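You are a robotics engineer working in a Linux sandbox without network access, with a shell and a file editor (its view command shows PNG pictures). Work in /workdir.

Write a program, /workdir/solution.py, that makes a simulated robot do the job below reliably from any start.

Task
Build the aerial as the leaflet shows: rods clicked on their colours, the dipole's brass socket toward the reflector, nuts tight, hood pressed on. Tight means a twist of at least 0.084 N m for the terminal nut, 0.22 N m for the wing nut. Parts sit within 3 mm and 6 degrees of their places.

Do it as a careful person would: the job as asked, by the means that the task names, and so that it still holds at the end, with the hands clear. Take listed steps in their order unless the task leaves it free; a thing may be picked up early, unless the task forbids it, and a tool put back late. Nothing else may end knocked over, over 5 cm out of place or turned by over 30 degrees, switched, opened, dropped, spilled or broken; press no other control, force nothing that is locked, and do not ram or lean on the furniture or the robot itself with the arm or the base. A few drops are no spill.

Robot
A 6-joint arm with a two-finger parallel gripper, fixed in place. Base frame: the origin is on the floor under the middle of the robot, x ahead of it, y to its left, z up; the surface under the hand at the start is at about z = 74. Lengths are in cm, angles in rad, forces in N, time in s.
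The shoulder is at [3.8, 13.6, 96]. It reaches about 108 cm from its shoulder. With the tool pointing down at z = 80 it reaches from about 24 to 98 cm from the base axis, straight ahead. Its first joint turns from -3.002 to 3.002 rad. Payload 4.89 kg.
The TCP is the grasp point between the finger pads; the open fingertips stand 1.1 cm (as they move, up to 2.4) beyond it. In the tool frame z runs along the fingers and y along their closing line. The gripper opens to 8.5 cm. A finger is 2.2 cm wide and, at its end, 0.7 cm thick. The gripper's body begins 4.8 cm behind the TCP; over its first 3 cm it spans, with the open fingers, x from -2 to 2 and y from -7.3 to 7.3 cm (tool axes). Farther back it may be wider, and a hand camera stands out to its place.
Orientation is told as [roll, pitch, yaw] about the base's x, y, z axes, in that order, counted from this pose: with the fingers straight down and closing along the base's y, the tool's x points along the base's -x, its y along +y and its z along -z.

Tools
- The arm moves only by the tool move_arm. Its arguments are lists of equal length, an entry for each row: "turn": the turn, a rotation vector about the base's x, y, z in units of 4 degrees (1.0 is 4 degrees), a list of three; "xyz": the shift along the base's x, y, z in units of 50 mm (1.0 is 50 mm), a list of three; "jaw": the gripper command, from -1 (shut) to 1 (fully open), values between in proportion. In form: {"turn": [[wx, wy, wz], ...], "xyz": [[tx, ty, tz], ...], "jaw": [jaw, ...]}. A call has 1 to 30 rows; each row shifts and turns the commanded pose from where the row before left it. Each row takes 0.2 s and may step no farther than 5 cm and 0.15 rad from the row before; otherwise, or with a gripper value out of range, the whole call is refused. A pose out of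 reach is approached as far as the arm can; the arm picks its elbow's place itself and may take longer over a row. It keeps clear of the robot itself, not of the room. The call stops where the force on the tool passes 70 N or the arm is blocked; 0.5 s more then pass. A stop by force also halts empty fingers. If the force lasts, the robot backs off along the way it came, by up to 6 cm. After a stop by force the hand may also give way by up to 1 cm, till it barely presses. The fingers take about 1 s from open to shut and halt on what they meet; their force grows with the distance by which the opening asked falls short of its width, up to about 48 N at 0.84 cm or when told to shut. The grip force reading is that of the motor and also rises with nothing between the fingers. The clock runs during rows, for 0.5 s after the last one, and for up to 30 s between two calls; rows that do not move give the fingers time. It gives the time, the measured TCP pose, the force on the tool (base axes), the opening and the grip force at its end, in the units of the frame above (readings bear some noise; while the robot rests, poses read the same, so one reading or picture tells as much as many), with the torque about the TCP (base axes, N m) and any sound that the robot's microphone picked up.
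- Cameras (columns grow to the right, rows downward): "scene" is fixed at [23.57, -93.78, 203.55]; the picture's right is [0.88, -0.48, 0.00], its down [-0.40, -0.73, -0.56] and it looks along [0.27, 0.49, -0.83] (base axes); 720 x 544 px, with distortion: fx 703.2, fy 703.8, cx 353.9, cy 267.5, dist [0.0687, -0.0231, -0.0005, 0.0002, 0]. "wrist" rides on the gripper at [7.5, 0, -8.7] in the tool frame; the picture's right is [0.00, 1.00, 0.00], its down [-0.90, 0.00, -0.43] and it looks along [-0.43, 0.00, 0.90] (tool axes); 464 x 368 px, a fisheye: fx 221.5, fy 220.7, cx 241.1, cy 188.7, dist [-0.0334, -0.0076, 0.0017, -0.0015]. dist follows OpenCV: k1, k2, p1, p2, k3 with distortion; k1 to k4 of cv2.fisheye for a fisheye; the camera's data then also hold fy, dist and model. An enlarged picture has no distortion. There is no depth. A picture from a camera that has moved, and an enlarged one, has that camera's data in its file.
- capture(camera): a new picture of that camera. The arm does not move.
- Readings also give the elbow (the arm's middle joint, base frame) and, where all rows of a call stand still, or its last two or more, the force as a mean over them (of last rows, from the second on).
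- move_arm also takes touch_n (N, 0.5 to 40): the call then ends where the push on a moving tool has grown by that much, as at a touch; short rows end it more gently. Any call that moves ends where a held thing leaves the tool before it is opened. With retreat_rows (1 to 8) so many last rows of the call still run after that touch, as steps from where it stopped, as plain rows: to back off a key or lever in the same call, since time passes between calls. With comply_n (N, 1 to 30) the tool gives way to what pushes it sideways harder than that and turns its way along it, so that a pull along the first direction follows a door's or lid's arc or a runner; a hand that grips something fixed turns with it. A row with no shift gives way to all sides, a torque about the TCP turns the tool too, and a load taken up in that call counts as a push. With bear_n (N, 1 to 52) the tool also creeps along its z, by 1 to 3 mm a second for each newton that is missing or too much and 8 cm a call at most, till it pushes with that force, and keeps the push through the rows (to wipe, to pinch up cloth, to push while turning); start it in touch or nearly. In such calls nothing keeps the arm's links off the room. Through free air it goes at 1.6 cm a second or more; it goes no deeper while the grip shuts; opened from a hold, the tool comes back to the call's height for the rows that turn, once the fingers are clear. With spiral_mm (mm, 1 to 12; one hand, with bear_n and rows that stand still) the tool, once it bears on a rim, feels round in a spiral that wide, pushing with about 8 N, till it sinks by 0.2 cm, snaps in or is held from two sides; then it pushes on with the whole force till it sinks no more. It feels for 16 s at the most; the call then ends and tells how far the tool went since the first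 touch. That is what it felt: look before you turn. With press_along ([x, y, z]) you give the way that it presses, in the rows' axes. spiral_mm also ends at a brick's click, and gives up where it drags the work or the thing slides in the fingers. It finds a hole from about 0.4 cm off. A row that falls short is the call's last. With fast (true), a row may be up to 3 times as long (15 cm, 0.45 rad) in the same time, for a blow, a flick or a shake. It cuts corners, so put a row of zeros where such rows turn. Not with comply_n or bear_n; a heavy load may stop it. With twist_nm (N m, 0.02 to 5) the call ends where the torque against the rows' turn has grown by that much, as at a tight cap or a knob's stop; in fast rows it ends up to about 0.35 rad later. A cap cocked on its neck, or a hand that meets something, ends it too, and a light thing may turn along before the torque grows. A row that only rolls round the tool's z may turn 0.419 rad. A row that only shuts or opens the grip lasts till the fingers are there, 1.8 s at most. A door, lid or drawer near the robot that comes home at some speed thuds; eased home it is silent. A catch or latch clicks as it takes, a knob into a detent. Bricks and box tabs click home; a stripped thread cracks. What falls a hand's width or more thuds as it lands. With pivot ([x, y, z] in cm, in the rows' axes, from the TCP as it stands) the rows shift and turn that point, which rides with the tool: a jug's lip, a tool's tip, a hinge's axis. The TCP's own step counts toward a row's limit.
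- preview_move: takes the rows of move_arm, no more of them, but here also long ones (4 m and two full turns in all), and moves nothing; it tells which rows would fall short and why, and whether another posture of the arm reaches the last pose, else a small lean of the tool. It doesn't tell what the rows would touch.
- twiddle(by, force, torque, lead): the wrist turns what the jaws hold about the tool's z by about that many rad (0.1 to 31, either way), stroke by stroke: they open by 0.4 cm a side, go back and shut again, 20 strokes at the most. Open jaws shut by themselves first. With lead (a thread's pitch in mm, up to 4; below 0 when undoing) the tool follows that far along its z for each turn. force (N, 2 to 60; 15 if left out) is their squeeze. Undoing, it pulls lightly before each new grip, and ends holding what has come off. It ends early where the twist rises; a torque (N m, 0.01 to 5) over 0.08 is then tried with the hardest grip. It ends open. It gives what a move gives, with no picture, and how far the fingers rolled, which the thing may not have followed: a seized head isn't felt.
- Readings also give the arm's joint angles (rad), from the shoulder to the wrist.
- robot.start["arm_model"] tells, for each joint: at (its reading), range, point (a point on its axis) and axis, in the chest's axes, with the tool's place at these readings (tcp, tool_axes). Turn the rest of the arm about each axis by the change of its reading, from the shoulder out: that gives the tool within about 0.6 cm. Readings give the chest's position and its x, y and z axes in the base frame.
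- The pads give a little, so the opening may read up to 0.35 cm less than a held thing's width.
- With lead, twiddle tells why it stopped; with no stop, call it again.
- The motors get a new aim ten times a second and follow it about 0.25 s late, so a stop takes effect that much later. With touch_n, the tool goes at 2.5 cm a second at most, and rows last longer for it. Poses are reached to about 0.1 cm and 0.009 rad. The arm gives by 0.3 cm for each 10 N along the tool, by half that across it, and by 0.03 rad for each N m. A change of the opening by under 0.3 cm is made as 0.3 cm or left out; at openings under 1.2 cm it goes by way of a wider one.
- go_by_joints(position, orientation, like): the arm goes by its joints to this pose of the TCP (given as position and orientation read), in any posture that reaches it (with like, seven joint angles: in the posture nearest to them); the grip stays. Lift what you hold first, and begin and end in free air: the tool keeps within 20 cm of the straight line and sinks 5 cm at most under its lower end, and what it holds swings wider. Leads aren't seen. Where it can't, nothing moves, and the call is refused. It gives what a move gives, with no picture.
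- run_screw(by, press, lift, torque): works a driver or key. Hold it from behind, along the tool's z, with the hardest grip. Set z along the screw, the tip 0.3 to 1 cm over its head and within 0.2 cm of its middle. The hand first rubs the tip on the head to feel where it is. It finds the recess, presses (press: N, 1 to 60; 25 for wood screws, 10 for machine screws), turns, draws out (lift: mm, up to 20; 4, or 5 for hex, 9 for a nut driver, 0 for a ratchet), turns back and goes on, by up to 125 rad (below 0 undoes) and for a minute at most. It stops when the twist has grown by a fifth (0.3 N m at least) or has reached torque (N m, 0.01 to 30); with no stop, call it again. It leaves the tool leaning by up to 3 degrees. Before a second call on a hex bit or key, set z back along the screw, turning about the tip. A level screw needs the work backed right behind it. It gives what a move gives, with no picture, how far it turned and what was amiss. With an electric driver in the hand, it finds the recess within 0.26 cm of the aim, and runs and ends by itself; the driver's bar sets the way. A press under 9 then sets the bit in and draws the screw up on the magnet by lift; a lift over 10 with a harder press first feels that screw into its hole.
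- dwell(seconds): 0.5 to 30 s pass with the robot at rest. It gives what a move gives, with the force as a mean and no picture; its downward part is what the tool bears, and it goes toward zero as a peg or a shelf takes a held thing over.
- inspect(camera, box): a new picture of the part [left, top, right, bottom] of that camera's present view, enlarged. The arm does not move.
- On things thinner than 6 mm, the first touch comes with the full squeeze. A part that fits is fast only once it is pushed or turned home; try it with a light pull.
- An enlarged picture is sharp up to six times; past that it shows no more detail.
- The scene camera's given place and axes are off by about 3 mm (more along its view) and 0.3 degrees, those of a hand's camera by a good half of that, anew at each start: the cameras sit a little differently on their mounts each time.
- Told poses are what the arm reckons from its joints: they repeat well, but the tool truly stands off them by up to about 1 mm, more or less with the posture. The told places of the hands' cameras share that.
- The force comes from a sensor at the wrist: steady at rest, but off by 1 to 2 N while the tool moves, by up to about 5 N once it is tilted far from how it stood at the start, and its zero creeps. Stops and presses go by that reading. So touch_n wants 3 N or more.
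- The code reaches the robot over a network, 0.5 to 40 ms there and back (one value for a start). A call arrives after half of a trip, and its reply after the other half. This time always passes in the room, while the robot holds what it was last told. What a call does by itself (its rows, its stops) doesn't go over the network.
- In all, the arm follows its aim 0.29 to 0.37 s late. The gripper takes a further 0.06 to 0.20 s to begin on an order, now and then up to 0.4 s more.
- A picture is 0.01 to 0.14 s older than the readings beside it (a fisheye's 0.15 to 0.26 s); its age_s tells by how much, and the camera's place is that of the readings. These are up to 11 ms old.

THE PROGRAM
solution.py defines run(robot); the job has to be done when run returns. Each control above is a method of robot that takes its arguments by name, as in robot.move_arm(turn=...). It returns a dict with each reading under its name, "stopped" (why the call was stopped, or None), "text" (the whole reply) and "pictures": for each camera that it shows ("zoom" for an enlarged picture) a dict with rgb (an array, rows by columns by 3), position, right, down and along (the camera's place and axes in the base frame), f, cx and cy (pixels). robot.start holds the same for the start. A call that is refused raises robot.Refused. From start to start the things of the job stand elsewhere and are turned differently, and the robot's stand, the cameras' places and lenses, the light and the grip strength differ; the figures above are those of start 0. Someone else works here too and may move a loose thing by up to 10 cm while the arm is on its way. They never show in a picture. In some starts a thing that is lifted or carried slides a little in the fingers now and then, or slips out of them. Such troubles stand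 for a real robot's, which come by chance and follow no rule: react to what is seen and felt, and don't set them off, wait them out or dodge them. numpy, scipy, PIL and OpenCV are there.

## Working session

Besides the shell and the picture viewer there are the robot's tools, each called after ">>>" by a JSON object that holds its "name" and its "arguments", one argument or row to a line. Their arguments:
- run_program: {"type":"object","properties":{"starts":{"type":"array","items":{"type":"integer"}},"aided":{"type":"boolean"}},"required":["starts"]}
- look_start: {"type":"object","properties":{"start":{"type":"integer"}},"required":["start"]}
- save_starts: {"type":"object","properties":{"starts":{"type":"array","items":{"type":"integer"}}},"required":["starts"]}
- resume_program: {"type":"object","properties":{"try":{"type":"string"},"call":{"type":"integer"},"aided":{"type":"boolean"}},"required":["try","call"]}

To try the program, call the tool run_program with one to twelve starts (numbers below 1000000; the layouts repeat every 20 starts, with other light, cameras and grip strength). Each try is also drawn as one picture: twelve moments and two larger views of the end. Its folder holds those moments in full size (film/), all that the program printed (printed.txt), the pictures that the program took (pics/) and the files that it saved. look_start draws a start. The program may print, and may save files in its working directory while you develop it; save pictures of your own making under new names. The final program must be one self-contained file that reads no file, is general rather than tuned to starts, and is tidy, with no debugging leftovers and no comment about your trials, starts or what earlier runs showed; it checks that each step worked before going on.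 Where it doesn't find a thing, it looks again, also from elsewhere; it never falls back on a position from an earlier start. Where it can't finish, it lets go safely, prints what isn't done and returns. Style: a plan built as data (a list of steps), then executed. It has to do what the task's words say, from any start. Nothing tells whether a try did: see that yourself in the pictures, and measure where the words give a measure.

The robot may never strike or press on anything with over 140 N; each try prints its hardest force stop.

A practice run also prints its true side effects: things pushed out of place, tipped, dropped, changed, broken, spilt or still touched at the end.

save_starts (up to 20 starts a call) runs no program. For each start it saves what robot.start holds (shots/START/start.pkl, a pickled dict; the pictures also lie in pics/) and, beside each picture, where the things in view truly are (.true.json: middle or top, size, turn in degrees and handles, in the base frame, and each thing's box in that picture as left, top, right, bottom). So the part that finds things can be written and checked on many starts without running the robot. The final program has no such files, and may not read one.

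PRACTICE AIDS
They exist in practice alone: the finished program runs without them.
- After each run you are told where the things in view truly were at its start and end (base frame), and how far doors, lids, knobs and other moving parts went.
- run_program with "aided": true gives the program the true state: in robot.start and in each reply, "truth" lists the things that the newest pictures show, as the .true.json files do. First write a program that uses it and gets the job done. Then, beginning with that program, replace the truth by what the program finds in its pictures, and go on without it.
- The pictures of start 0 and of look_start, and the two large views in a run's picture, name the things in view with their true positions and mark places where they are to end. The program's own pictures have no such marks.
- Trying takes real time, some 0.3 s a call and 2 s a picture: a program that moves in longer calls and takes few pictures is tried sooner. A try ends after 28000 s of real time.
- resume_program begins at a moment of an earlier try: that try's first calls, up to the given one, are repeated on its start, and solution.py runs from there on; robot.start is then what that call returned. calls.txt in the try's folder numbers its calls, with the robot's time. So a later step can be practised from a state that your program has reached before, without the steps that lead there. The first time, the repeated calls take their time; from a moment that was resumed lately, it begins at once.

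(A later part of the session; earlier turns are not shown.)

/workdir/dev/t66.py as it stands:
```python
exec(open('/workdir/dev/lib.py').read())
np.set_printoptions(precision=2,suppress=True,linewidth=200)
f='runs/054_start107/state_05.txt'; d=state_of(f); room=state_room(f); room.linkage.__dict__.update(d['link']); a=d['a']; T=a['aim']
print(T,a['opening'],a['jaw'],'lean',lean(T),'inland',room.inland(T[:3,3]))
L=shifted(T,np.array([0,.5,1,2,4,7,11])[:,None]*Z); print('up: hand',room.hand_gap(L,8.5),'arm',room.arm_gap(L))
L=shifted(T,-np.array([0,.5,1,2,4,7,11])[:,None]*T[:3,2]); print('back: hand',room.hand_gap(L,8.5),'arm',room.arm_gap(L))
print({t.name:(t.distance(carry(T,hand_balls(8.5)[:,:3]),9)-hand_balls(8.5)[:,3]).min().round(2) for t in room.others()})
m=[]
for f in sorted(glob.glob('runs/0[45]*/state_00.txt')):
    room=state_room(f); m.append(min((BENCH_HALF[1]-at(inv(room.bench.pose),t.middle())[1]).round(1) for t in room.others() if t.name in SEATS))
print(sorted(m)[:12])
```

```bash
cd /workdir && cat src/65_planning.py
```

```text
# ---------------------------------------------------------------- grips and moves

Pinch = namedtuple("Pinch", "frame half cost skew", defaults=[0.0])
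Grips = namedtuple("Grips", "tool width cost")
Move = namedtuple("Move", "hold width way_in way_out target rough", defaults=[False])

PAD = 1.1
SPARE = 1.0
DROP = 0.15
LEAST_TIPS = {"nut": 0.72}


def flat_pinch(axis, xs, ys, zs, cost=0.0):
    """A block of a thing that the pads may squeeze along an axis."""
    spans, axes = np.array([xs, ys, zs], float), rot(swing_onto(Y, axis))
    return [Pinch(pose(spans.mean(1), axes), np.abs((spans[:, 1] - spans[:, 0]) / 2 @ axes), cost)]


def tube_pinches(x, z, ys, ways, cost):
    """Ways to squeeze a tube that runs along y, on either side of the thing's middle."""
    return [Pinch(pose((x, s * np.mean(ys), z), rot(angle * Y) @ rot(np.pi / 2 * Z)), np.array([np.ptp(ys) / 2, 0.3, 0.05]), cost)
            for s in both(1) for angle in np.arange(ways) * np.pi / ways]


def pinches_of(kind):
    if kind.endswith("rod"):
        return (flat_pinch(X, both(1.0), both(1.1), (0.1, 1.65)) + flat_pinch(Y, both(0.85), both(1.26), (-1.05, 1.65))
                + flat_pinch(Z, both(0.85), both(1.1), (-1.2, 1.8), 0.3) + tube_pinches(0, 1.2, (1.5, 6.2), 2, 0.8))
    return {
        "reflector": flat_pinch(X, both(0.9), both(11.8), (0.05, 0.75)) + flat_pinch(Z, both(0.85), both(11.8), (0, 0.8), 0.3)
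        + flat_pinch(Y, both(0.8), both(1.26), (-1.1, -0.1), 0.3),
        "wing nut": flat_pinch(Y, both(0.2), both(0.69), (0.05, 0.75)) + flat_pinch(X, both(1.85), both(0.18), (1.2, 1.3), 0.3)
        + [flat_pinch(Z, both(0.05), both(0.15), (0, 1.66), 0.5)[0]._replace(skew=0.7)],
        "dipole": flat_pinch(X, both(2.1), both(3.5), (0.1, 1.45)) + flat_pinch(Y, both(1.9), both(3.7), (0.1, 1.45), 0.4)
        + [p for ys in ((-9, -4), (4, 9)) for p in flat_pinch(X, both(1.8), ys, (0.85, 0.95), 0.3)]
        + [p for x in both(1.5) for p in tube_pinches(x, 0.9, (4, 9), 6, 0.8)],
        "balun": flat_pinch(X, both(0.9), both(0.45), (0.3, 1.1)) + flat_pinch(Y, both(0.7), both(0.65), (0.3, 1.1))
        + flat_pinch(X, both(1.2), both(2.8), (0, 0.16), 1.0) + flat_pinch(Y, both(1.1), both(2.9), (0, 0.16), 1.0),
        "nut": flat_pinch(Y, both(0.15), both(0.66), (0.05, 1.65)) + flat_pinch(Z, both(0.45), both(0.45), (0, 1.7), 0.6),
        "hood": flat_pinch(X, both(2.1), both(3.6), (0.9, 2.8)) + flat_pinch(Y, both(2.0), both(3.7), (0.9, 2.8), 0.3)
        + flat_pinch(Z, both(2.0), both(3.6), (0, 2.9), 0.8),
    }[kind]


def pinch_grips(shape, pinch):
    """Grips on a pinch from all round its axis. Dear are those that cover little of it, leave no margin or lie off the middle."""
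    width = 2 * pinch.half[1]
    patch = np.array([(x, 0, z) for x in spread(pinch.half[0], 0.2 if pinch.half[0] > 0.3 else 0.1) for z in spread(pinch.half[2], 0.1)])
    body = carry(inv(pinch.frame), np.concatenate([shape.outline, shape.skin[:, :3]]))
    beside = body[np.abs(np.abs(body[:, 1]) - width / 2 - 1.0) < 0.92]
    tools, covers, costs = [], [], []
    for axes in rot(np.radians(np.arange(0, 360, 5.0))[:, None] * Y):
        (x, _, z), (bx, _, bz) = (patch @ axes).T, (beside @ axes).T
        skew_x, _, skew_z = np.abs(pinch.skew * axes[0])
        sides = np.linspace(-1, 1, 11 if pinch.cost > 0.7 else 31) * (x.max() + 0.9)
        ends = z.min() + skew_z + np.arange(0.2, min(np.ptp(z) + 0.9, 3), 0.2 if x.max() > 2 else 0.1)
        side, end = np.array(list(itertools.product(sides, ends))).T[..., None]
        inside = np.minimum(PAD - skew_x - np.abs(x - side), end - skew_z - z)
        depth, covered = inside.max(-1), np.clip(inside / 0.45, 0, 1)
        leeway = np.maximum(np.abs(bx - side) - PAD, bz - end).min(-1, initial=1)
        free = (leeway > 0.2) & (depth > 0.19)
        middles = carry(pinch.frame, covered @ patch / np.maximum(covered.sum(-1, keepdims=True), 1e-6))[free]
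        tools.append((pinch.frame @ pose(np.c_[side, 0 * side, end - fingertip(width)] @ axes.T, axes))[free])
        covers.append(covered.sum(-1)[free])
        risk = sum(0.1 / (np.minimum(margin[free], 0.6) - 0.12) - 0.2 for margin in (depth, leeway))
        costs.append(0.08 * np.linalg.norm(middles - shape.middle, axis=-1) + risk)
    tools, covers, costs = map(np.concatenate, (tools, covers, costs))
    shares = np.minimum(covers / np.minimum(covers.max(), 110), 1)
    keep = shares > 0.025
    tools = np.concatenate([tools[keep], tools[keep] @ pose(axes=rot(np.pi * Z))])
    return Grips(tools, np.full(len(tools), width), np.tile(pinch.cost + costs[keep] - 0.6 * np.log(shares[keep]), 2))


@functools.cache
def grips_of(kind):
    """All grips on a kind of thing, with the tool's pose in the thing's frame."""
    return Grips(*map(np.concatenate, zip(*(pinch_grips(SHAPES[kind], pinch) for pinch in pinches_of(kind)))))


def rough_grips(thing):
    """Tool poses that shut on a small thing from any side, leaving it to turn between the fingers as it will; and these grips."""
    hull = carry(thing.pose, thing.shape.hull) - thing.middle()
    choices = itertools.product(spread(np.pi, np.pi / 12), spread(0.9, 0.15), spread(0.9, 0.2), (0.2, 0.45))
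    yaw, lean, side, lift = np.array(list(choices)).T
    axes = rot(yaw[:, None] * Z) @ TOOL_DOWN @ rot(lean[:, None] * Y)
    reaches = axes[:, :, 1] @ hull.T
    widths = np.ceil(4 * np.ptp(reaches, axis=1)) / 4
    depths = (hull[:, 2].min() + lift + PAD * np.abs(axes[:, 2, 0]) - side * axes[:, 2, 0]) / axes[:, 2, 2]
    offsets = np.c_[side, (reaches.max(1) + reaches.min(1)) / 2, depths - fingertip(1.0)]
    tools = pose(thing.middle(), axes) @ pose(offsets)
    return tools, Grips(inv(thing.pose) @ tools, widths, np.abs(side) + 0.1 * widths + 2 * tightness(depths, 0.1) + lean_cost(tools))


def twins(kind, T):
    """The poses in which a thing is the same as in T."""
    count = {"nut": 12, "dipole": 1}.get(kind, 2)
    return T @ pose(axes=rot(np.arange(count)[:, None] * 2 * np.pi / count * Z))


def spare(width):
    """The opening with which the fingers go round a thing of this width."""
    return min(width + SPARE, FULL_OPENING)


def tightness(gaps, least):
    """A cost that grows as a gap shrinks, and has no bound below the least."""
    return np.where(gaps < least, np.inf, 0.12 / np.maximum(gaps, least))


def by_width(widths, function):
    """Gathers function(which, width) over the sets of grips that have the same width."""
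    result = np.zeros(len(widths))
    for width in np.unique(widths):
        result[widths == width] = function(widths == width, width)
    return result


def headroom(tools, widths):
    """How far hands stay above the bench, open or shut."""
    def lowest_ball(which, width):
        balls = np.concatenate([hand_balls(width), hand_balls(spare(width))])
        balls = balls[ConvexHull(balls[:, :3] * (1 + 0.05 * balls[:, 3:])).vertices]
        return (tools[which, 2, :3] @ balls[:, :3].T - balls[:, 3]).min(-1) + tools[which, 2, 3] - BENCH_Z
    return by_width(widths, lowest_ball)


def lean_cost(tools):
    upright = -tools[:, 2, 2]
    return np.where(upright > 0.35, 0.4 * (1 - upright) + 3 * np.maximum(0.6 - upright, 0), np.inf)


def bench_cost(T, grips):
    """The cost of the hand's lean and of its nearness to the bench, for each grip on a thing in a pose."""
    costs = lean_cost(T[:3, :3] @ grips.tool[:, :3, :3])
    some = np.isfinite(costs)
    costs[some] += 0.3 * tightness(headroom(T @ grips.tool[some], grips.width[some]) + 0.1, 0.08)
    return costs


@functools.cache
def landings_of(kind):
    """The axes with which a thing may be let go on the bench; a wing nut, which would roll on its hub, is left to tip over."""
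    return rot(np.array([0, 0.5, -0.5, 1.9, -1.9, 2.09, -2.09, np.pi])[:, None] * X) if kind == "wing nut" else rests_of(kind)


def landing_cost(kind, landing, grips):
    return bench_cost(laid(SHAPES[kind], np.zeros(3), landings_of(kind)[landing], DROP), grips)


@functools.cache
def righting_grips(kind, landing):
    """The best grips that right a thing after a landing, on the bench or in its seat: one for each side that the camera may be on."""
    grips, rest = grips_of(kind), max(rests_of(kind), key=lambda axes: axes[2] @ landings_of(kind)[landing][2])
    lying, ups = laid(SHAPES[kind], np.zeros(3), rest), landings_of(kind)[:, 2, 2]
    onward = [landing_cost(kind, i, grips) for i in np.flatnonzero(ups > min(ups[landing] + 0.45, 0.8))]
    costs = grips.cost + bench_cost(lying, grips) + np.min(onward + [1.5 + lean_cost(grips.tool)], 0)
    sides = (lying[:3, :3] @ grips.tool[:, :3, 0].T)[::2].sum(0) > 0
    best = [np.flatnonzero(sides == side)[costs[sides == side].argmin()] for side in (False, True)]
    return [(grips.tool[i], grips.width[i], costs[i]) for i in best if np.isfinite(costs[i])]


class Planner:
    """Chooses how to grip a thing, how to get it out, and where to put it down if it can't go straight to its seat."""

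    def __init__(self, room):
        self.room, self.misses, self.dead_ends = room, [], []
        self.dice = np.random.default_rng(2)

    def reach_cost(self, tools):
        """The cost of the arm's posture at each tool pose and a little above it."""
        angles, slack, _ = self.room.linkage.solve(tools)
        slack = np.minimum(slack, self.room.linkage.solve(shifted(tools, 5 * Z))[1])
        costs = 0.02 * angles[:, 5] ** 2 + 0.3 * (1 - np.sin(angles[:, 4])) + 4 * np.maximum(0.3 - slack, 0)
        return np.where(slack > 0.17, costs, np.inf)

    def pick_cost(self, tools):
        """The cost of the arm's posture, and more where a grip has failed before."""
        return self.reach_cost(tools) + sum(0.8 * (stride(tools, T) < 5) for T in self.misses)

    def room_cost(self, tools, widths, thing):
        """The cost of the gaps that open hands and the arm keep at these tool poses."""
        skip = (thing,)
        gaps = by_width(widths, lambda which, width: np.minimum(
            self.room.hand_gap(tools[which], spare(width), skip, bench=False),
            self.room.hand_gap(tools[which], width, skip, bench=False)))
        return tightness(gaps, 0.13) + tightness(self.room.arm_gap(tools) - 1.0, 0.2)

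    def shortlist(self, costs, count):
        """The cheapest entries and a sample of the dearer ones."""
        finite = np.flatnonzero(np.isfinite(costs))
        return finite[np.argsort(costs[finite] - 0.25 * self.dice.gumbel(size=len(finite)))[:count]]

    def reachable(self, thing):
        """The grips that the arm can bring to a thing without touching the bench, with the thing's pose for each."""
        grips = grips_of(thing.kind)
        poses = twins(thing.kind, thing.pose)[:6 if thing.kind == "nut" else 1]
        costs = np.array([grips.cost + bench_cost(T, grips) for T in poses])
        which, index = np.nonzero(np.isfinite(costs))
        tools = poses[which] @ grips.tool[index]
        return tools, Grips(grips.tool[index], grips.width[index], costs[which, index] + self.pick_cost(tools))

    def ways_out(self, thing, count=700):
        """Lists of poses that get a thing clear, so that it can rise freely after the last; short ones come first."""
        T, dice, found = thing.pose, self.dice, []
        ways = [[shifted(T, 3 * unit(Z + d))] for d in [0 * Z, *0.6 * ring(1, 9, 12)]]
        if gap(T, self.room.seat_of(thing))[0] < 1:
            return ways[:1]
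        for length in np.linspace(1, 20 ** 0.5, count) ** 2:
            lifted = shifted(T, dice.uniform(0.55, 1.8) * Z)
            direction = rot(dice.choice([0, np.pi, *dice.uniform(-np.pi, np.pi, 4)]) * Z) @ unit(T[:3, 1] * [1, 1, 0])
            yaw = dice.choice([0, dice.uniform(-1, 1)]) * min(length / 5, 0.9)
            ways.append([lifted, shifted(turned(lifted, yaw * Z, thing.middle()), length * direction)])
        for way in ways:
            poses = self.along(T, way, 10)
            gaps = self.room.clearance(carry(poses, thing.shape.outline), 0.0, (thing,))
            if (gaps >= np.clip(0.15 * stride(poses, T) - 0.3, min(gaps[0], 0) - 0.1, 0.4)).all():
                found.append(way)
            if len(found) >= 14:
                break
        return found

    @staticmethod
    def along(start, way, rise):
        """Closely spaced poses from a start along a way, and straight up from its end."""
        stops = [start, *way, shifted(way[-1], rise * Z)]
        return np.concatenate([start[None]] + [line(a, b, 0.7, 0.06) for a, b in zip(stops, stops[1:])])

    def clear_way(self, tool, opening, ways, skip):
        """The first of these lists of tool poses that the hand can follow and rise from; None if none."""
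        for way in ways:
            tools = self.along(tool, way, 3)
            gaps = np.minimum(self.room.hand_gap(tools, opening, skip), self.room.arm_gap(tools) - 0.8)
            if gaps[1:].min() >= np.clip(gaps[0] - 0.3, 0.02, 0.25):
                return way
        return None

    def way_in(self, tool, width):
        """Where the open hand starts from to get to a grip, or goes to when it leaves it."""
        ways = [[shifted(tool, length * unit(share * Z - (1 - share) * tool[:3, 2]))]
                for length in (3.5, 7, 12) for share in (0, 0.5, 1)]
        return self.clear_way(tool, spare(width), ways, ())

    def complete(self, thing, tools, grips, target_for, limit=np.inf):
        """The cheapest of these grips for which there are ways in and out and a target."""
        some = self.shortlist(np.where(grips.cost < limit, grips.cost, np.inf), 1500)
        if not len(some):
            return None
        costs = grips.cost[some] + self.room_cost(tools[some], grips.width[some], thing)
        costs[costs > limit] = np.inf
        ranked = [i for i in np.r_[np.argsort(costs)[:8], self.shortlist(costs, 50)] if np.isfinite(costs[i])]
        ways = self.ways_out(thing) if ranked else []
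        for i in some[ranked] if ways else []:
            load, width = Load(thing, inv(grips.tool[i])), grips.width[i]
            way_in = self.way_in(tools[i], width)
            carried = (way @ inv(thing.pose) @ tools[i] for way in ways)
            way_out = None if way_in is None else self.clear_way(tools[i], width, carried, (thing,))
            target = None if way_out is None else target_for(load, width, way_out[-1])
            if target is not None:
                return Move(load.hold, width, [way_in[0], tools[i]], list(way_out), target)
        return None

    def to_seat(self, thing, seat, lenient):
        """A move that takes a thing to its seat, in an upright hand near its middle unless lenient; None if there is none."""
        tools, grips = self.reachable(thing)
        offsets, turned_on = np.hypot(*grips.tool[:, :2, 3].T), thing.kind.endswith("nut")
        plain = (grips.tool[:, 2, 2] < -0.9999) & (offsets < 3.0)
        costs = np.where(plain, 0, 1.5 + lean_cost(grips.tool) if lenient and not turned_on else np.inf)
        grips = grips._replace(cost=grips.cost + costs + offsets * (4 if turned_on else 0.15))
        suited = grips.tool[:, 2, 3] - fingertip(grips.width) > LEAST_TIPS.get(thing.kind, -9)
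        keep = self.shortlist(np.where(suited, grips.cost, np.inf), 60 if thing.kind == "nut" else 400)
        tools, grips = tools[keep], Grips(*(column[keep] for column in grips))
        if not len(keep):
            return None
        seats = twins(thing.kind, seat)
        costs = np.array([self.reach_cost(T @ grips.tool) + self.room_cost(T @ grips.tool, grips.width, thing) for T in seats])

        def best_seat(load, width, start):
            i = np.abs(grips.tool - inv(load.hold)).sum((1, 2)).argmin()
            T = seats[costs[:, i].argmin()]
            return T if self.room.route(start, shifted(T @ grips.tool[i], 3 * Z), width, load) is not None else None
        return self.complete(thing, tools, grips._replace(cost=grips.cost + costs.min(0)), best_seat)

    def to_bench(self, thing, limit=np.inf):
        """A move that puts a thing on a bare spot, as nearly upright as a grip within the limit of cost allows; else None."""
        tools, grips = self.reachable(thing)
        self.dead_ends.append((thing, thing.pose))
        ups = landings_of(thing.kind)[:, 2, 2]
        all_costs = np.array([grips.cost + landing_cost(thing.kind, i, grips) for i in range(len(ups))])
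        for landing in np.argsort(all_costs.min(1, initial=9) - 2 * ups - 20 * np.digitize(ups, (-0.8, 0.8))):
            costs = all_costs[landing]
            spots = functools.cache(lambda: self.spots(thing, landing))
            move = self.complete(thing, tools, grips._replace(cost=costs), lambda *held: self.best_spot(*spots(), *held), limit)
            if move is not None:
                return move
        if limit < np.inf:
            return self.to_bench(thing)
        return self.anyhow(thing) if thing.kind.endswith("nut") else None

    def anyhow(self, thing):
        """A move that gets a thing out in a rough grip; None if there is none."""
        tools, grips = rough_grips(thing)
        costs = grips.cost + self.pick_cost(tools) + self.room_cost(tools, 0.3 * grips.width, thing)
        move = self.complete(thing, tools, grips._replace(cost=costs), lambda *held: thing.pose)
        return move and move._replace(rough=True)

    def spot_for(self, load, tool, width):
        """A bare spot for what the hand holds, with the landing that is nearest to how it hangs; None if there is none."""
        load.thing.pose = tool @ load.hold
        landing = np.argmax(landings_of(load.thing.kind)[:, 2] @ load.thing.pose[2, :3])
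        return self.best_spot(*self.spots(load.thing, landing), load, width, tool)

    def spots(self, thing, landing):
        """Poses on the bench for a landing, and their costs: cheap is what is roomy, near by, new and handy for the next grip."""
        room, base, shape = self.room, self.room.linkage.base, thing.shape
        places = carry(room.bench.pose, [(x, y, 0) for x in spread(BENCH_HALF[0], 3) for y in spread(BENCH_HALF[1], 3)])
        radii = np.linalg.norm((places - base)[:, :2], axis=1)
        places = places[(radii > 34) & (radii < 90) & (room.inland(places) > 7)]
        axes = rot(spread(np.pi, np.pi / 6)[:, None] * Z) @ landings_of(thing.kind)[landing]
        poses = laid(shape, np.repeat(places, len(axes), 0), np.tile(axes, (len(places), 1, 1)))
        marks = carry(poses, shape.middle + np.linspace(-1, 1, 9)[:, None] * shape.high[1] * Y).reshape(-1, 3)
        free = np.min([t.distance(marks, 12) for t in room.others(thing)] + [room.off_site(marks), room.inland(marks)], 0)
        free = free.reshape(-1, 9).min(-1) - np.linalg.norm((shape.high - shape.low)[::2]) / 2
        middles = at(poses, shape.middle)
        costs = 20 * tightness(free, 0.7) + 0.012 * np.linalg.norm(middles - thing.middle(), axis=1)
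        costs += np.square((np.linalg.norm((middles - base)[:, :2], axis=1) - 56) / 35)
        for earlier in [twins(thing.kind, T) for which, T in self.dead_ends if which is thing]:
            costs += 4 * (stride(poses, earlier[:, None]).min(0) < 16)
        some = self.shortlist(costs, 700)
        poses, costs = poses[some], costs[some]
        onward = [cost + self.reach_cost(poses @ tool) + 6 * self.room_cost(poses @ tool, np.full(len(some), width), thing)
                  for tool, width, cost in righting_grips(thing.kind, landing) if len(some)]
        return poses, costs + (np.minimum(np.min(onward, 0), 9) if onward else 0)

    def best_spot(self, poses, costs, load, width, start):
        tools = poses @ inv(load.hold)
        costs = costs + self.reach_cost(tools)
        some = self.shortlist(costs, 150)
        if not len(some):
            return None
        costs = costs[some] + 6 * self.room_cost(tools[some], np.full(len(some), width), load.thing)
        for i in some[np.argsort(costs)[:min(np.isfinite(costs).sum(), 4)]]:
            if self.room.route(start, shifted(tools[i], 2 * Z), width, load) is not None:
                return poses[i]
        return None

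    def to_open(self, thing):
        """Tool poses between which the shut fingers, set on top of a thing, drag it into the open; None if there are none."""
        room, skip = self.room, (thing,)
        skin = carry(thing.pose, thing.shape.skin[:, :3])
        top = skin[skin[:, 2] > skin[:, 2].max() - 0.05].mean(0)
        starts = pose(top + fingertip(0) * Z, rot(spread(np.pi, np.pi / 6)[:, None] * Z) @ TOOL_DOWN)
        steps, outline = 3 * ring(1, 9, 24), carry(thing.pose, thing.shape.outline)
        gaps = room.clearance(outline + np.linspace(0, steps, 7)[..., None, :], 0.0, skip, bench=False)
        gains = np.where((gaps.min(0) > gaps[0] - 0.1) & (room.inland(top + steps) > 5), gaps[-1] - gaps[0], 0)
        for step in steps[np.argsort(-gains)[:np.sum(gains > 0.5)]]:
            paths = shifted(starts, np.linspace(0 * step, step, 4)[:, None])
            costs = self.reach_cost(starts) + tightness(room.hand_gap(paths, 0, skip).min(0), 0.15) + tightness(room.arm_gap(starts), 1.2)
            if np.isfinite(costs.min()):
                return paths[[0, -1], costs.argmin()]
        return None

    def in_the_way(self, thing):
        """A loose part whose removal would let a thing be moved; None if there is none."""
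        near = [t for t in self.room.others(thing) if not t.built and t.kind not in FLAT]
        outline = carry(thing.pose, thing.shape.outline)
        near = sorted((t for t in near if t.distance(outline, 9).min() < 8), key=lambda t: t.distance(outline, 9).min())[:3]
        for group in [[t] for t in near] + [near] * (len(near) > 1):
            rest = copy.copy(self.room)
            rest.things = {name: t for name, t in self.room.things.items() if t not in group}
            if Planner(rest).to_bench(thing) is not None:
                return group[0]
        return None
```

```bash
cd /workdir && cat src/70_handling.py src/80_building.py src/90_plan.py; timeout 200 python3 dev/t66.py
```

```text
# ---------------------------------------------------------------- picking up and putting down

SQUEEZE = {"hood": 0.4}
FAIR_COST = 2.5


class Hands:
    """Picks things up, carries them and puts them down."""

    def __init__(self, arm, eyes, planner):
        self.arm, self.eyes, self.planner = arm, eyes, planner

    def pick(self, thing, move):
        """Grips a thing and gets it clear. Unless that works, the planner will prefer other grips from then on."""
        arm, (start, grip) = self.arm, move.way_in
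        self.planner.misses.append(grip)
        arm.set_jaws(spare(move.width), 1)
        arm.travel(start)
        if not self.eyes.still_there(thing):
            raise Setback("the %s has moved" % thing.name)
        arm.move(shifted(grip, unit((start - grip)[:3, 3])), grip, step=0.5, touch_n=5, rest=1)
        if gap(arm.tool, grip)[0] > 0.3:
            arm.move(start)
            raise Setback("the fingers met something on their way to the %s" % thing.name)
        arm.gripped = arm.set_jaws(0 if move.rough else move.width - SQUEEZE.get(thing.kind, 0.9), 3)
        if not (0.25 if move.rough else move.width - 0.38) < arm.gripped < move.width + 0.25:
            arm.set_jaws(spare(move.width))
            arm.move(start)
            raise Setback("the fingers did not close on the %s as they should" % thing.name)
        arm.load = Load(thing, shifted(move.hold, at(inv(arm.tool), grip[:3, 3]) * [1, 0, 1]))
        arm.move(*move.way_out, step=1.5)
        arm.check_load()
        self.planner.misses.pop()

    def tool_for(self, T, height=0.0):
        """The tool's pose that has the load this high above a pose."""
        return shifted(T @ inv(self.arm.load.hold), height * Z)

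    def load_height(self):
        return lowest(self.arm.load.thing.shape, self.arm.aim @ self.arm.load.hold)

    def hover(self, T, height):
        """Carries the load to this high above a pose, and makes up for how it has slid."""
        self.arm.travel(self.tool_for(T, height + 1.0))
        self.arm.load = self.arm.load._replace(hold=self.eyes.in_hand(*self.arm.load))
        self.arm.move(self.tool_for(T, height))
        self.arm.check_load()

    def let_go(self, T=None):
        """Opens the fingers, leaving the load where it is or where it will settle, and draws back."""
        arm = self.arm
        thing, hold = arm.load
        thing.pose, arm.load = arm.tool @ hold if T is None else T, None
        arm.set_jaws(spare(arm.gripped + 0.1), 3)
        way = self.planner.way_in(arm.aim, arm.gripped + 0.1)
        arm.move(shifted(arm.aim, -3.5 * arm.aim[:3, 2]) if way is None else way[0], step=1.2)

    def put_down(self, T):
        self.hover(T, 0.8)
        self.arm.move(self.tool_for(T, -0.12), step=0.12, touch_n=3)
        self.arm.check_load()
        self.let_go(T)

    def free(self):
        """Puts down whatever the hand still holds: on a bare spot, or for want of one on what is under it."""
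        arm = self.arm
        if arm.load:
            arm.move(shifted(arm.aim, np.clip(13 - self.load_height(), 0, 3.5) * Z), step=1.0)
            arm.check_load()
            spot = self.planner.spot_for(arm.load, arm.aim, arm.opening)
            if spot is not None:
                arm.travel(self.tool_for(spot, 2.0))
            arm.move(shifted(arm.aim, -(self.load_height() + 1.0) * Z), step=0.15, touch_n=3)
            self.let_go()

    def drag(self, thing):
        """Draws a thing out of a spot where the fingers can't get round it."""
        arm, way = self.arm, self.planner.to_open(thing)
        if way is None:
            raise Setback("there is no way to grip the %s" % thing.name)
        step = (way[1] - way[0])[:3, 3]
        arm.set_jaws(0)
        arm.travel(shifted(way[0], 1.5 * Z))
        arm.move(shifted(way[0], -0.4 * Z), step=0.15, touch_n=4, loaded=True)
        arm.move(arm.aim, rest=3, bear_n=7)
        arm.move(shifted(arm.aim, step), step=0.3, bear_n=7)
        arm.move(shifted(arm.aim, 3 * Z), step=1.2)
        thing.pose = shifted(thing.pose, step)

    def put_aside(self, thing, limit=FAIR_COST, depth=0):
        """Moves a thing to a bare spot; if it is hemmed in, a loose part that is in its way instead, or else drags it out."""
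        move = self.planner.to_bench(thing, limit)
        if move is not None:
            self.pick(thing, move)
            return self.free() if move.rough else self.put_down(move.target)
        hindrance = self.planner.in_the_way(thing) if depth < 2 else None
        if hindrance is None:
            return self.drag(thing)
        self.eyes.locate(hindrance)
        return self.put_aside(hindrance, limit, depth + 1)

    def fetch(self, thing, seat):
        """Takes a thing in a grip that suits its seat, first standing it up if need be; returns the seat turned to suit.

        The reflector's legs are too short for a leaning hand to stand it up on the bench, so it goes to its seat from its side.
        """
        for attempt in range(6):
            self.eyes.locate(thing)
            lenient = attempt > 1 or (thing.kind == "reflector" and thing.pose[2, 2] < 0.5)
            move = self.planner.to_seat(thing, seat, lenient)
            if move is not None:
                self.pick(thing, move)
                return move.target
            self.put_aside(thing, FAIR_COST + 0.5 * attempt)
        raise Setback("the %s won't stand up" % thing.name)
# ---------------------------------------------------------------- building

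THINGS = [*FLAT, "dipole", *(colour + " rod" for colour in ROD_LENGTHS), "reflector", "hood", "balun",
          "first nut", "second nut", "wing nut"]

# How high above its seat each part first meets the aerial, and below what height it is caught there.
HEIGHTS = {"reflector": (1.8, 0.4), "wing nut": (1.0, 0.85), "dipole": (1.2, 0.6), "balun": (1.05, 0.4), "nut": (0.9, 0.82),
           "hood": (2.3, 0.42), **{colour + " rod": (1.2, 0.6) for colour in ROD_LENGTHS}}

# The parts that nothing guides along the boom while they are let down.
STRADDLING = ["dipole", *(colour + " rod" for colour in ROD_LENGTHS)]

# How the fingers drive a nut: the height of their tips above its seat at the first stroke and at the last, their opening while
# they drive and while they go back, the play before the nut follows, the fewest strokes and the twist to reach (N m).
# They work the wing nut as a fork round its hub.
Drive = namedtuple("Drive", "first_tips tips shut loose play strokes twist")
DRIVES = {"wing nut": Drive(0.5, 0.37, 1.7, 4.7, 0.49, 1, 0.33), "nut": Drive(1.7, 1.36, 0.4, 2.3, 1.2, 8, 0.11)}
STROKE_END, ROLL_END = 1.9, 2.75
HARDEST_PRESS = 56


class Builder:
    """The steps of the job. Each checks its result, and raises Setback if it has to be tried anew."""

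    def __init__(self, robot):
        kinds = {"first nut": "nut", "second nut": "nut"}
        self.things = {name: Thing(name, kinds.get(name)) for name in THINGS}
        self.room = Room(Linkage(robot.start), self.things)
        self.arm = Arm(robot, self.room)
        self.eyes, self.planner = Eyes(robot, self.arm, self.room), Planner(self.room)
        self.hands = Hands(self.arm, self.eyes, self.planner)

    def find(self, jig):
        """Surveys the bench and measures the jig."""
        views = self.eyes.begin()
        if jig.pose is None or self.things["leaflet"].pose is None:
            raise Setback("the jig or the leaflet is not to be seen")
        self.eyes.calibrate(views)
        jig.built = True
        for name in SEATS:
            if self.things[name].pose is None or self.things[name].shape.radius < 2.5:
                self.eyes.locate(self.things[name])

    def covered_by(self, element):
        """The loose parts on the aerial's site that an element would make hard to get at."""
        place = carry(self.room.seat_of(element), element.shape.outline)
        outlines = {t: carry(t.pose, t.shape.outline) for t in self.room.others(element) if t.name in SEATS and not t.built}
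        return [t for t, outline in outlines.items()
                if self.room.off_site(outline).min() < 0.5 and cdist(outline[:, :2], place[:, :2]).min() < 8]

    def make_room(self, element):
        """Takes away the parts that an element would cover."""
        for _ in SEATS:
            for part in self.covered_by(element)[:1]:
                self.eyes.locate(part)
                self.hands.put_aside(part)

    def offset(self, seat):
        """Where the load stands, seen from a seat."""
        return (inv(seat) @ self.arm.tool @ self.arm.load.hold)[:3, 3]

    def bring(self, part):
        """Fetches a part and lets it down on its seat till it is caught there; returns the seat turned to suit."""
        arm, (entry, caught) = self.arm, HEIGHTS[part.kind]
        seat = self.hands.fetch(part, self.room.seat_of(part))
        self.hands.hover(seat, entry + 0.4)
        ways, aim = np.array([part.kind not in STRADDLING, 1, 0]), seat
        for _ in range(4):
            arm.move(self.hands.tool_for(aim, -0.05), step=0.2, touch_n=5, loaded=True)
            arm.check_load()
            if self.offset(seat)[2] < caught:
                return seat
            arm.move(arm.aim, rest=9, bear_n=8, spiral_mm=4, press_along=[0, 0, -1])
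            arm.check_load()
            if self.offset(seat)[2] < -0.5:
                break
            aim = seat @ pose(self.offset(seat) * ways)
            arm.move(self.hands.tool_for(aim, self.offset(seat)[2] + 0.25), loaded=True)
        raise Setback("the %s does not go onto its seat" % part.name)

    def lay_on(self, part):
        """Leaves a part lying in its seat."""
        self.hands.let_go(self.bring(part))
        if not self.eyes.still_there(part):
            raise Setback("the %s does not stay in its seat" % part.name)
        part.built = True

    def click_on(self, part):
        """Lays a part in its seat and presses on its middle with the shut fingers, harder and harder till it snaps."""
        arm = self.arm
        if not part.built:
            arm.heard = ""
            self.lay_on(part)
        upright = rot(swing_onto(arm.aim[:3, 2], -Z)) @ arm.aim[:3, :3]
        above = pose(part.pose[:3, 3] + (part.shape.high[2] + fingertip(0) + 1.0) * Z, upright)
        arm.set_jaws(0)
        arm.travel(above)
        arm.move(shifted(above, -2.4 * Z), step=0.2, touch_n=3, loaded=True)
        for _ in range(14):
            if "snap" not in arm.heard and arm.force[2] < HARDEST_PRESS:
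                arm.move(shifted(arm.aim, -0.2 * Z), rest=1, loaded=True)
        arm.move(shifted(above, 1.5 * Z), step=1.5)
        if arm.heard.rfind("snap") <= arm.heard.rfind("pop"):
            part.built = False
            raise Setback("the %s does not click" % part.name)

    def regain(self, nut):
        """Feels whether a nut sits on its stud already, as it may after a setback, and if so grips it there."""
        arm, drive, place = self.arm, DRIVES[nut.kind], self.room.seat_of(nut)[:3, 3]
        tools = twins("nut", pose(place + (drive.tips + fingertip(drive.shut)) * Z, TOOL_DOWN))
        tool = tools[self.planner.reach_cost(tools).argmin()]
        nut.pose, nut.built = None, False
        arm.set_jaws(drive.loose, 3)
        arm.travel(shifted(tool, 3.5 * Z))
        if arm.move(tool, step=0.5, touch_n=5) and arm.set_jaws(0.4, 5) > 0.9:
            axes = tool[:3, :3] @ TOOL_DOWN @ rot((arm.opening > 2.5) * np.pi / 2 * Z)
            arm.load, arm.gripped = Load(nut, inv(arm.tool) @ pose(place + HEIGHTS[nut.kind][1] * Z, axes)), arm.opening
        else:
            arm.set_jaws(drive.loose)
            arm.move(shifted(tool, 3.5 * Z))

    def start_thread(self, nut):
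        """Turns a nut on its stud under a light push till the thread holds it against a light pull."""
        arm = self.arm
        for _ in range(3):
            arm.roll_by(min(STROKE_END - 2.2 - arm.roll(), 0), 0.2, loaded=True)
            arm.check_load()
            arm.roll_by(2.2, 0.15, bear_n=4)
            arm.check_load()
            bearing = arm.tool
            arm.move(shifted(bearing, 0.5 * Z), step=0.17, rest=1, loaded=True)
            arm.check_load()
            held = arm.tool[2, 3] - bearing[2, 3] < 0.18
            arm.move(shifted(bearing, 0.1 * Z), step=0.2, loaded=True)
            if held:
                nut.pose, nut.built, arm.load = pose(self.room.seat_of(nut)[:3, 3], (bearing @ arm.load.hold)[:3, :3]), True, None
                return
        raise Setback("the thread does not take the %s" % nut.name)

    def stroke(self, nut, centre, binds):
        """Takes a nut afresh and turns it, in small steps once it binds; returns the twists of these steps, sorted."""
        arm, drive, twists = self.arm, DRIVES[nut.kind], [0.0] * 3
        arm.move(pose(centre, arm.aim[:3, :3]))
        square = arm.roll() - np.arctan2(*(inv(nut.pose) @ arm.aim)[:2, 1])
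        arm.roll_by((square + ROLL_END) % np.pi - ROLL_END - arm.roll(), rest=2)
        zero = arm.torque[2]
        arm.set_jaws(drive.shut)
        binds = (binds or not arm.roll_by(STROKE_END - arm.roll(), twist_nm=0.7 * drive.twist, loaded=True)
                 or arm.torque[2] - zero > 0.6 * drive.twist)
        while binds and arm.roll() < ROLL_END and twists[-3] < drive.twist:
            arm.move(pose(centre, arm.aim[:3, :3] @ rot(0.1 * Z)), rest=1, loaded=True)
            bisect.insort(twists, arm.torque[2] - zero)
        nut.pose = pose(nut.pose[:3, 3], rot(drive.play * Z) @ arm.aim[:3, :3] @ TOOL_DOWN)
        arm.set_jaws(drive.loose)
        return twists

    def tighten(self, nut):
        """Drives a nut down its thread till three readings of one stroke show it tight."""
        arm, drive, twists = self.arm, DRIVES[nut.kind], [0.0]
        axis = np.r_[arm.tool[:2, 3], nut.pose[2, 3] + fingertip(drive.shut)]
        arm.set_jaws(drive.loose)
        arm.move(arm.aim, rest=1)
        for count in range(1, 21):
            tips = np.interp(count, (1, 8), (drive.first_tips, drive.tips))
            twists = self.stroke(nut, axis + tips * Z, twists[-1] > 0.6 * drive.twist)
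            if count >= drive.strokes and twists[-3] >= drive.twist:
                break
        arm.move(shifted(arm.aim, 3.5 * Z), step=1.2)
        if twists[-3] < drive.twist:
            raise Setback("the %s does not come tight" % nut.name)

    def screw_on(self, nut):
        if nut.built or nut.pose is None:
            self.regain(nut)
        if not self.arm.load:
            self.bring(nut)
        self.start_thread(nut)
        self.tighten(nut)

    def withdraw(self, jig):
        self.arm.spread()
        self.arm.travel(self.room.raised(self.arm.aim, 22, FULL_OPENING, None))
# ---------------------------------------------------------------- the plan

PLAN_OF_WORK = [
    (Builder.find, "jig"),
    (Builder.make_room, "reflector"),
    (Builder.lay_on, "reflector"),
    (Builder.screw_on, "wing nut"),
    (Builder.make_room, "dipole"),
    (Builder.click_on, "dipole"),
    (Builder.lay_on, "balun"),
    (Builder.screw_on, "first nut"),
    (Builder.screw_on, "second nut"),
    (Builder.click_on, "hood"),
    *((action, colour + " rod") for colour in ROD_LENGTHS for action in (Builder.make_room, Builder.click_on)),
    (Builder.withdraw, "jig"),
]
ATTEMPTS = 8


def attempt(robot, builder, action, name):
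    """Carries out a step, trying anew after a setback; tells whether it was done."""
    for _ in range(ATTEMPTS):
        try:
            builder.hands.free()
            action(builder, builder.things[name])
            return True
        except (Setback, robot.Refused) as trouble:
            print("%s, %s: %s" % (action.__name__, name, trouble))
    return False


def run(robot):
    builder = Builder(robot)
    for index, (action, name) in enumerate(PLAN_OF_WORK):
        if not attempt(robot, builder, action, name):
            print("Not done:", "; ".join("%s, %s" % (a.__name__, n) for a, n in PLAN_OF_WORK[index:-1]))
            attempt(robot, builder, *PLAN_OF_WORK[-1])
            return
    print("The aerial is built.")
[[-0.62  0.26 -0.74 41.64]
 [ 0.17  0.97  0.2  76.27]
 [ 0.76 -0.   -0.65 78.85]
 [ 0.    0.    0.    1.  ]] 8.44 1.0 lean 49.82578023064573 inland [23.02]
up: hand [1.88 2.14 2.46 3.   3.   3.   3.  ] arm [0.57 0.54 0.52 0.51 0.55 0.84 2.41]
back: hand [ 1.88  2.35  2.83  3.    1.78 -0.11 -2.36] arm [ 0.57  0.25 -0.07 -0.7  -1.95 -3.62 -3.14]
{'jig': np.float64(4.8), 'leaflet': np.float64(4.36), 'board': np.float64(4.8), 'long batten': np.float64(4.8), 'short batten': np.float64(4.8), 'dipole': np.float64(1.88), 'red rod': np.float64(4.8), 'orange rod': np.float64(4.8), 'yellow rod': np.float64(4.8), 'green rod': np.float64(4.8), 'blue rod': np.float64(4.8), 'reflector': np.float64(4.8), 'hood': np.float64(4.8), 'balun': np.float64(4.8), 'first nut': np.float64(4.8), 'second nut': np.float64(4.8), 'wing nut': np.float64(4.8)}Traceback (most recent call last):
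  File "/workdir/dev/t66.py", line 10, in <module>
    room=state_room(f); m.append(min((BENCH_HALF[1]-at(inv(room.bench.pose),t.middle())[1]).round(1) for t in room.others() if t.name in SEATS))
                                 ~~~^^^^^^^^^^^^^^^^^^^^^^^^^^^^^^^^^^^^^^^^^^^^^^^^^^^^^^^^^^^^^^^^^^^^^^^^^^^^^^^^^^^^^^^^^^^^^^^^^^^^^^^^^^^
ValueError: min() iterable argument is empty
```

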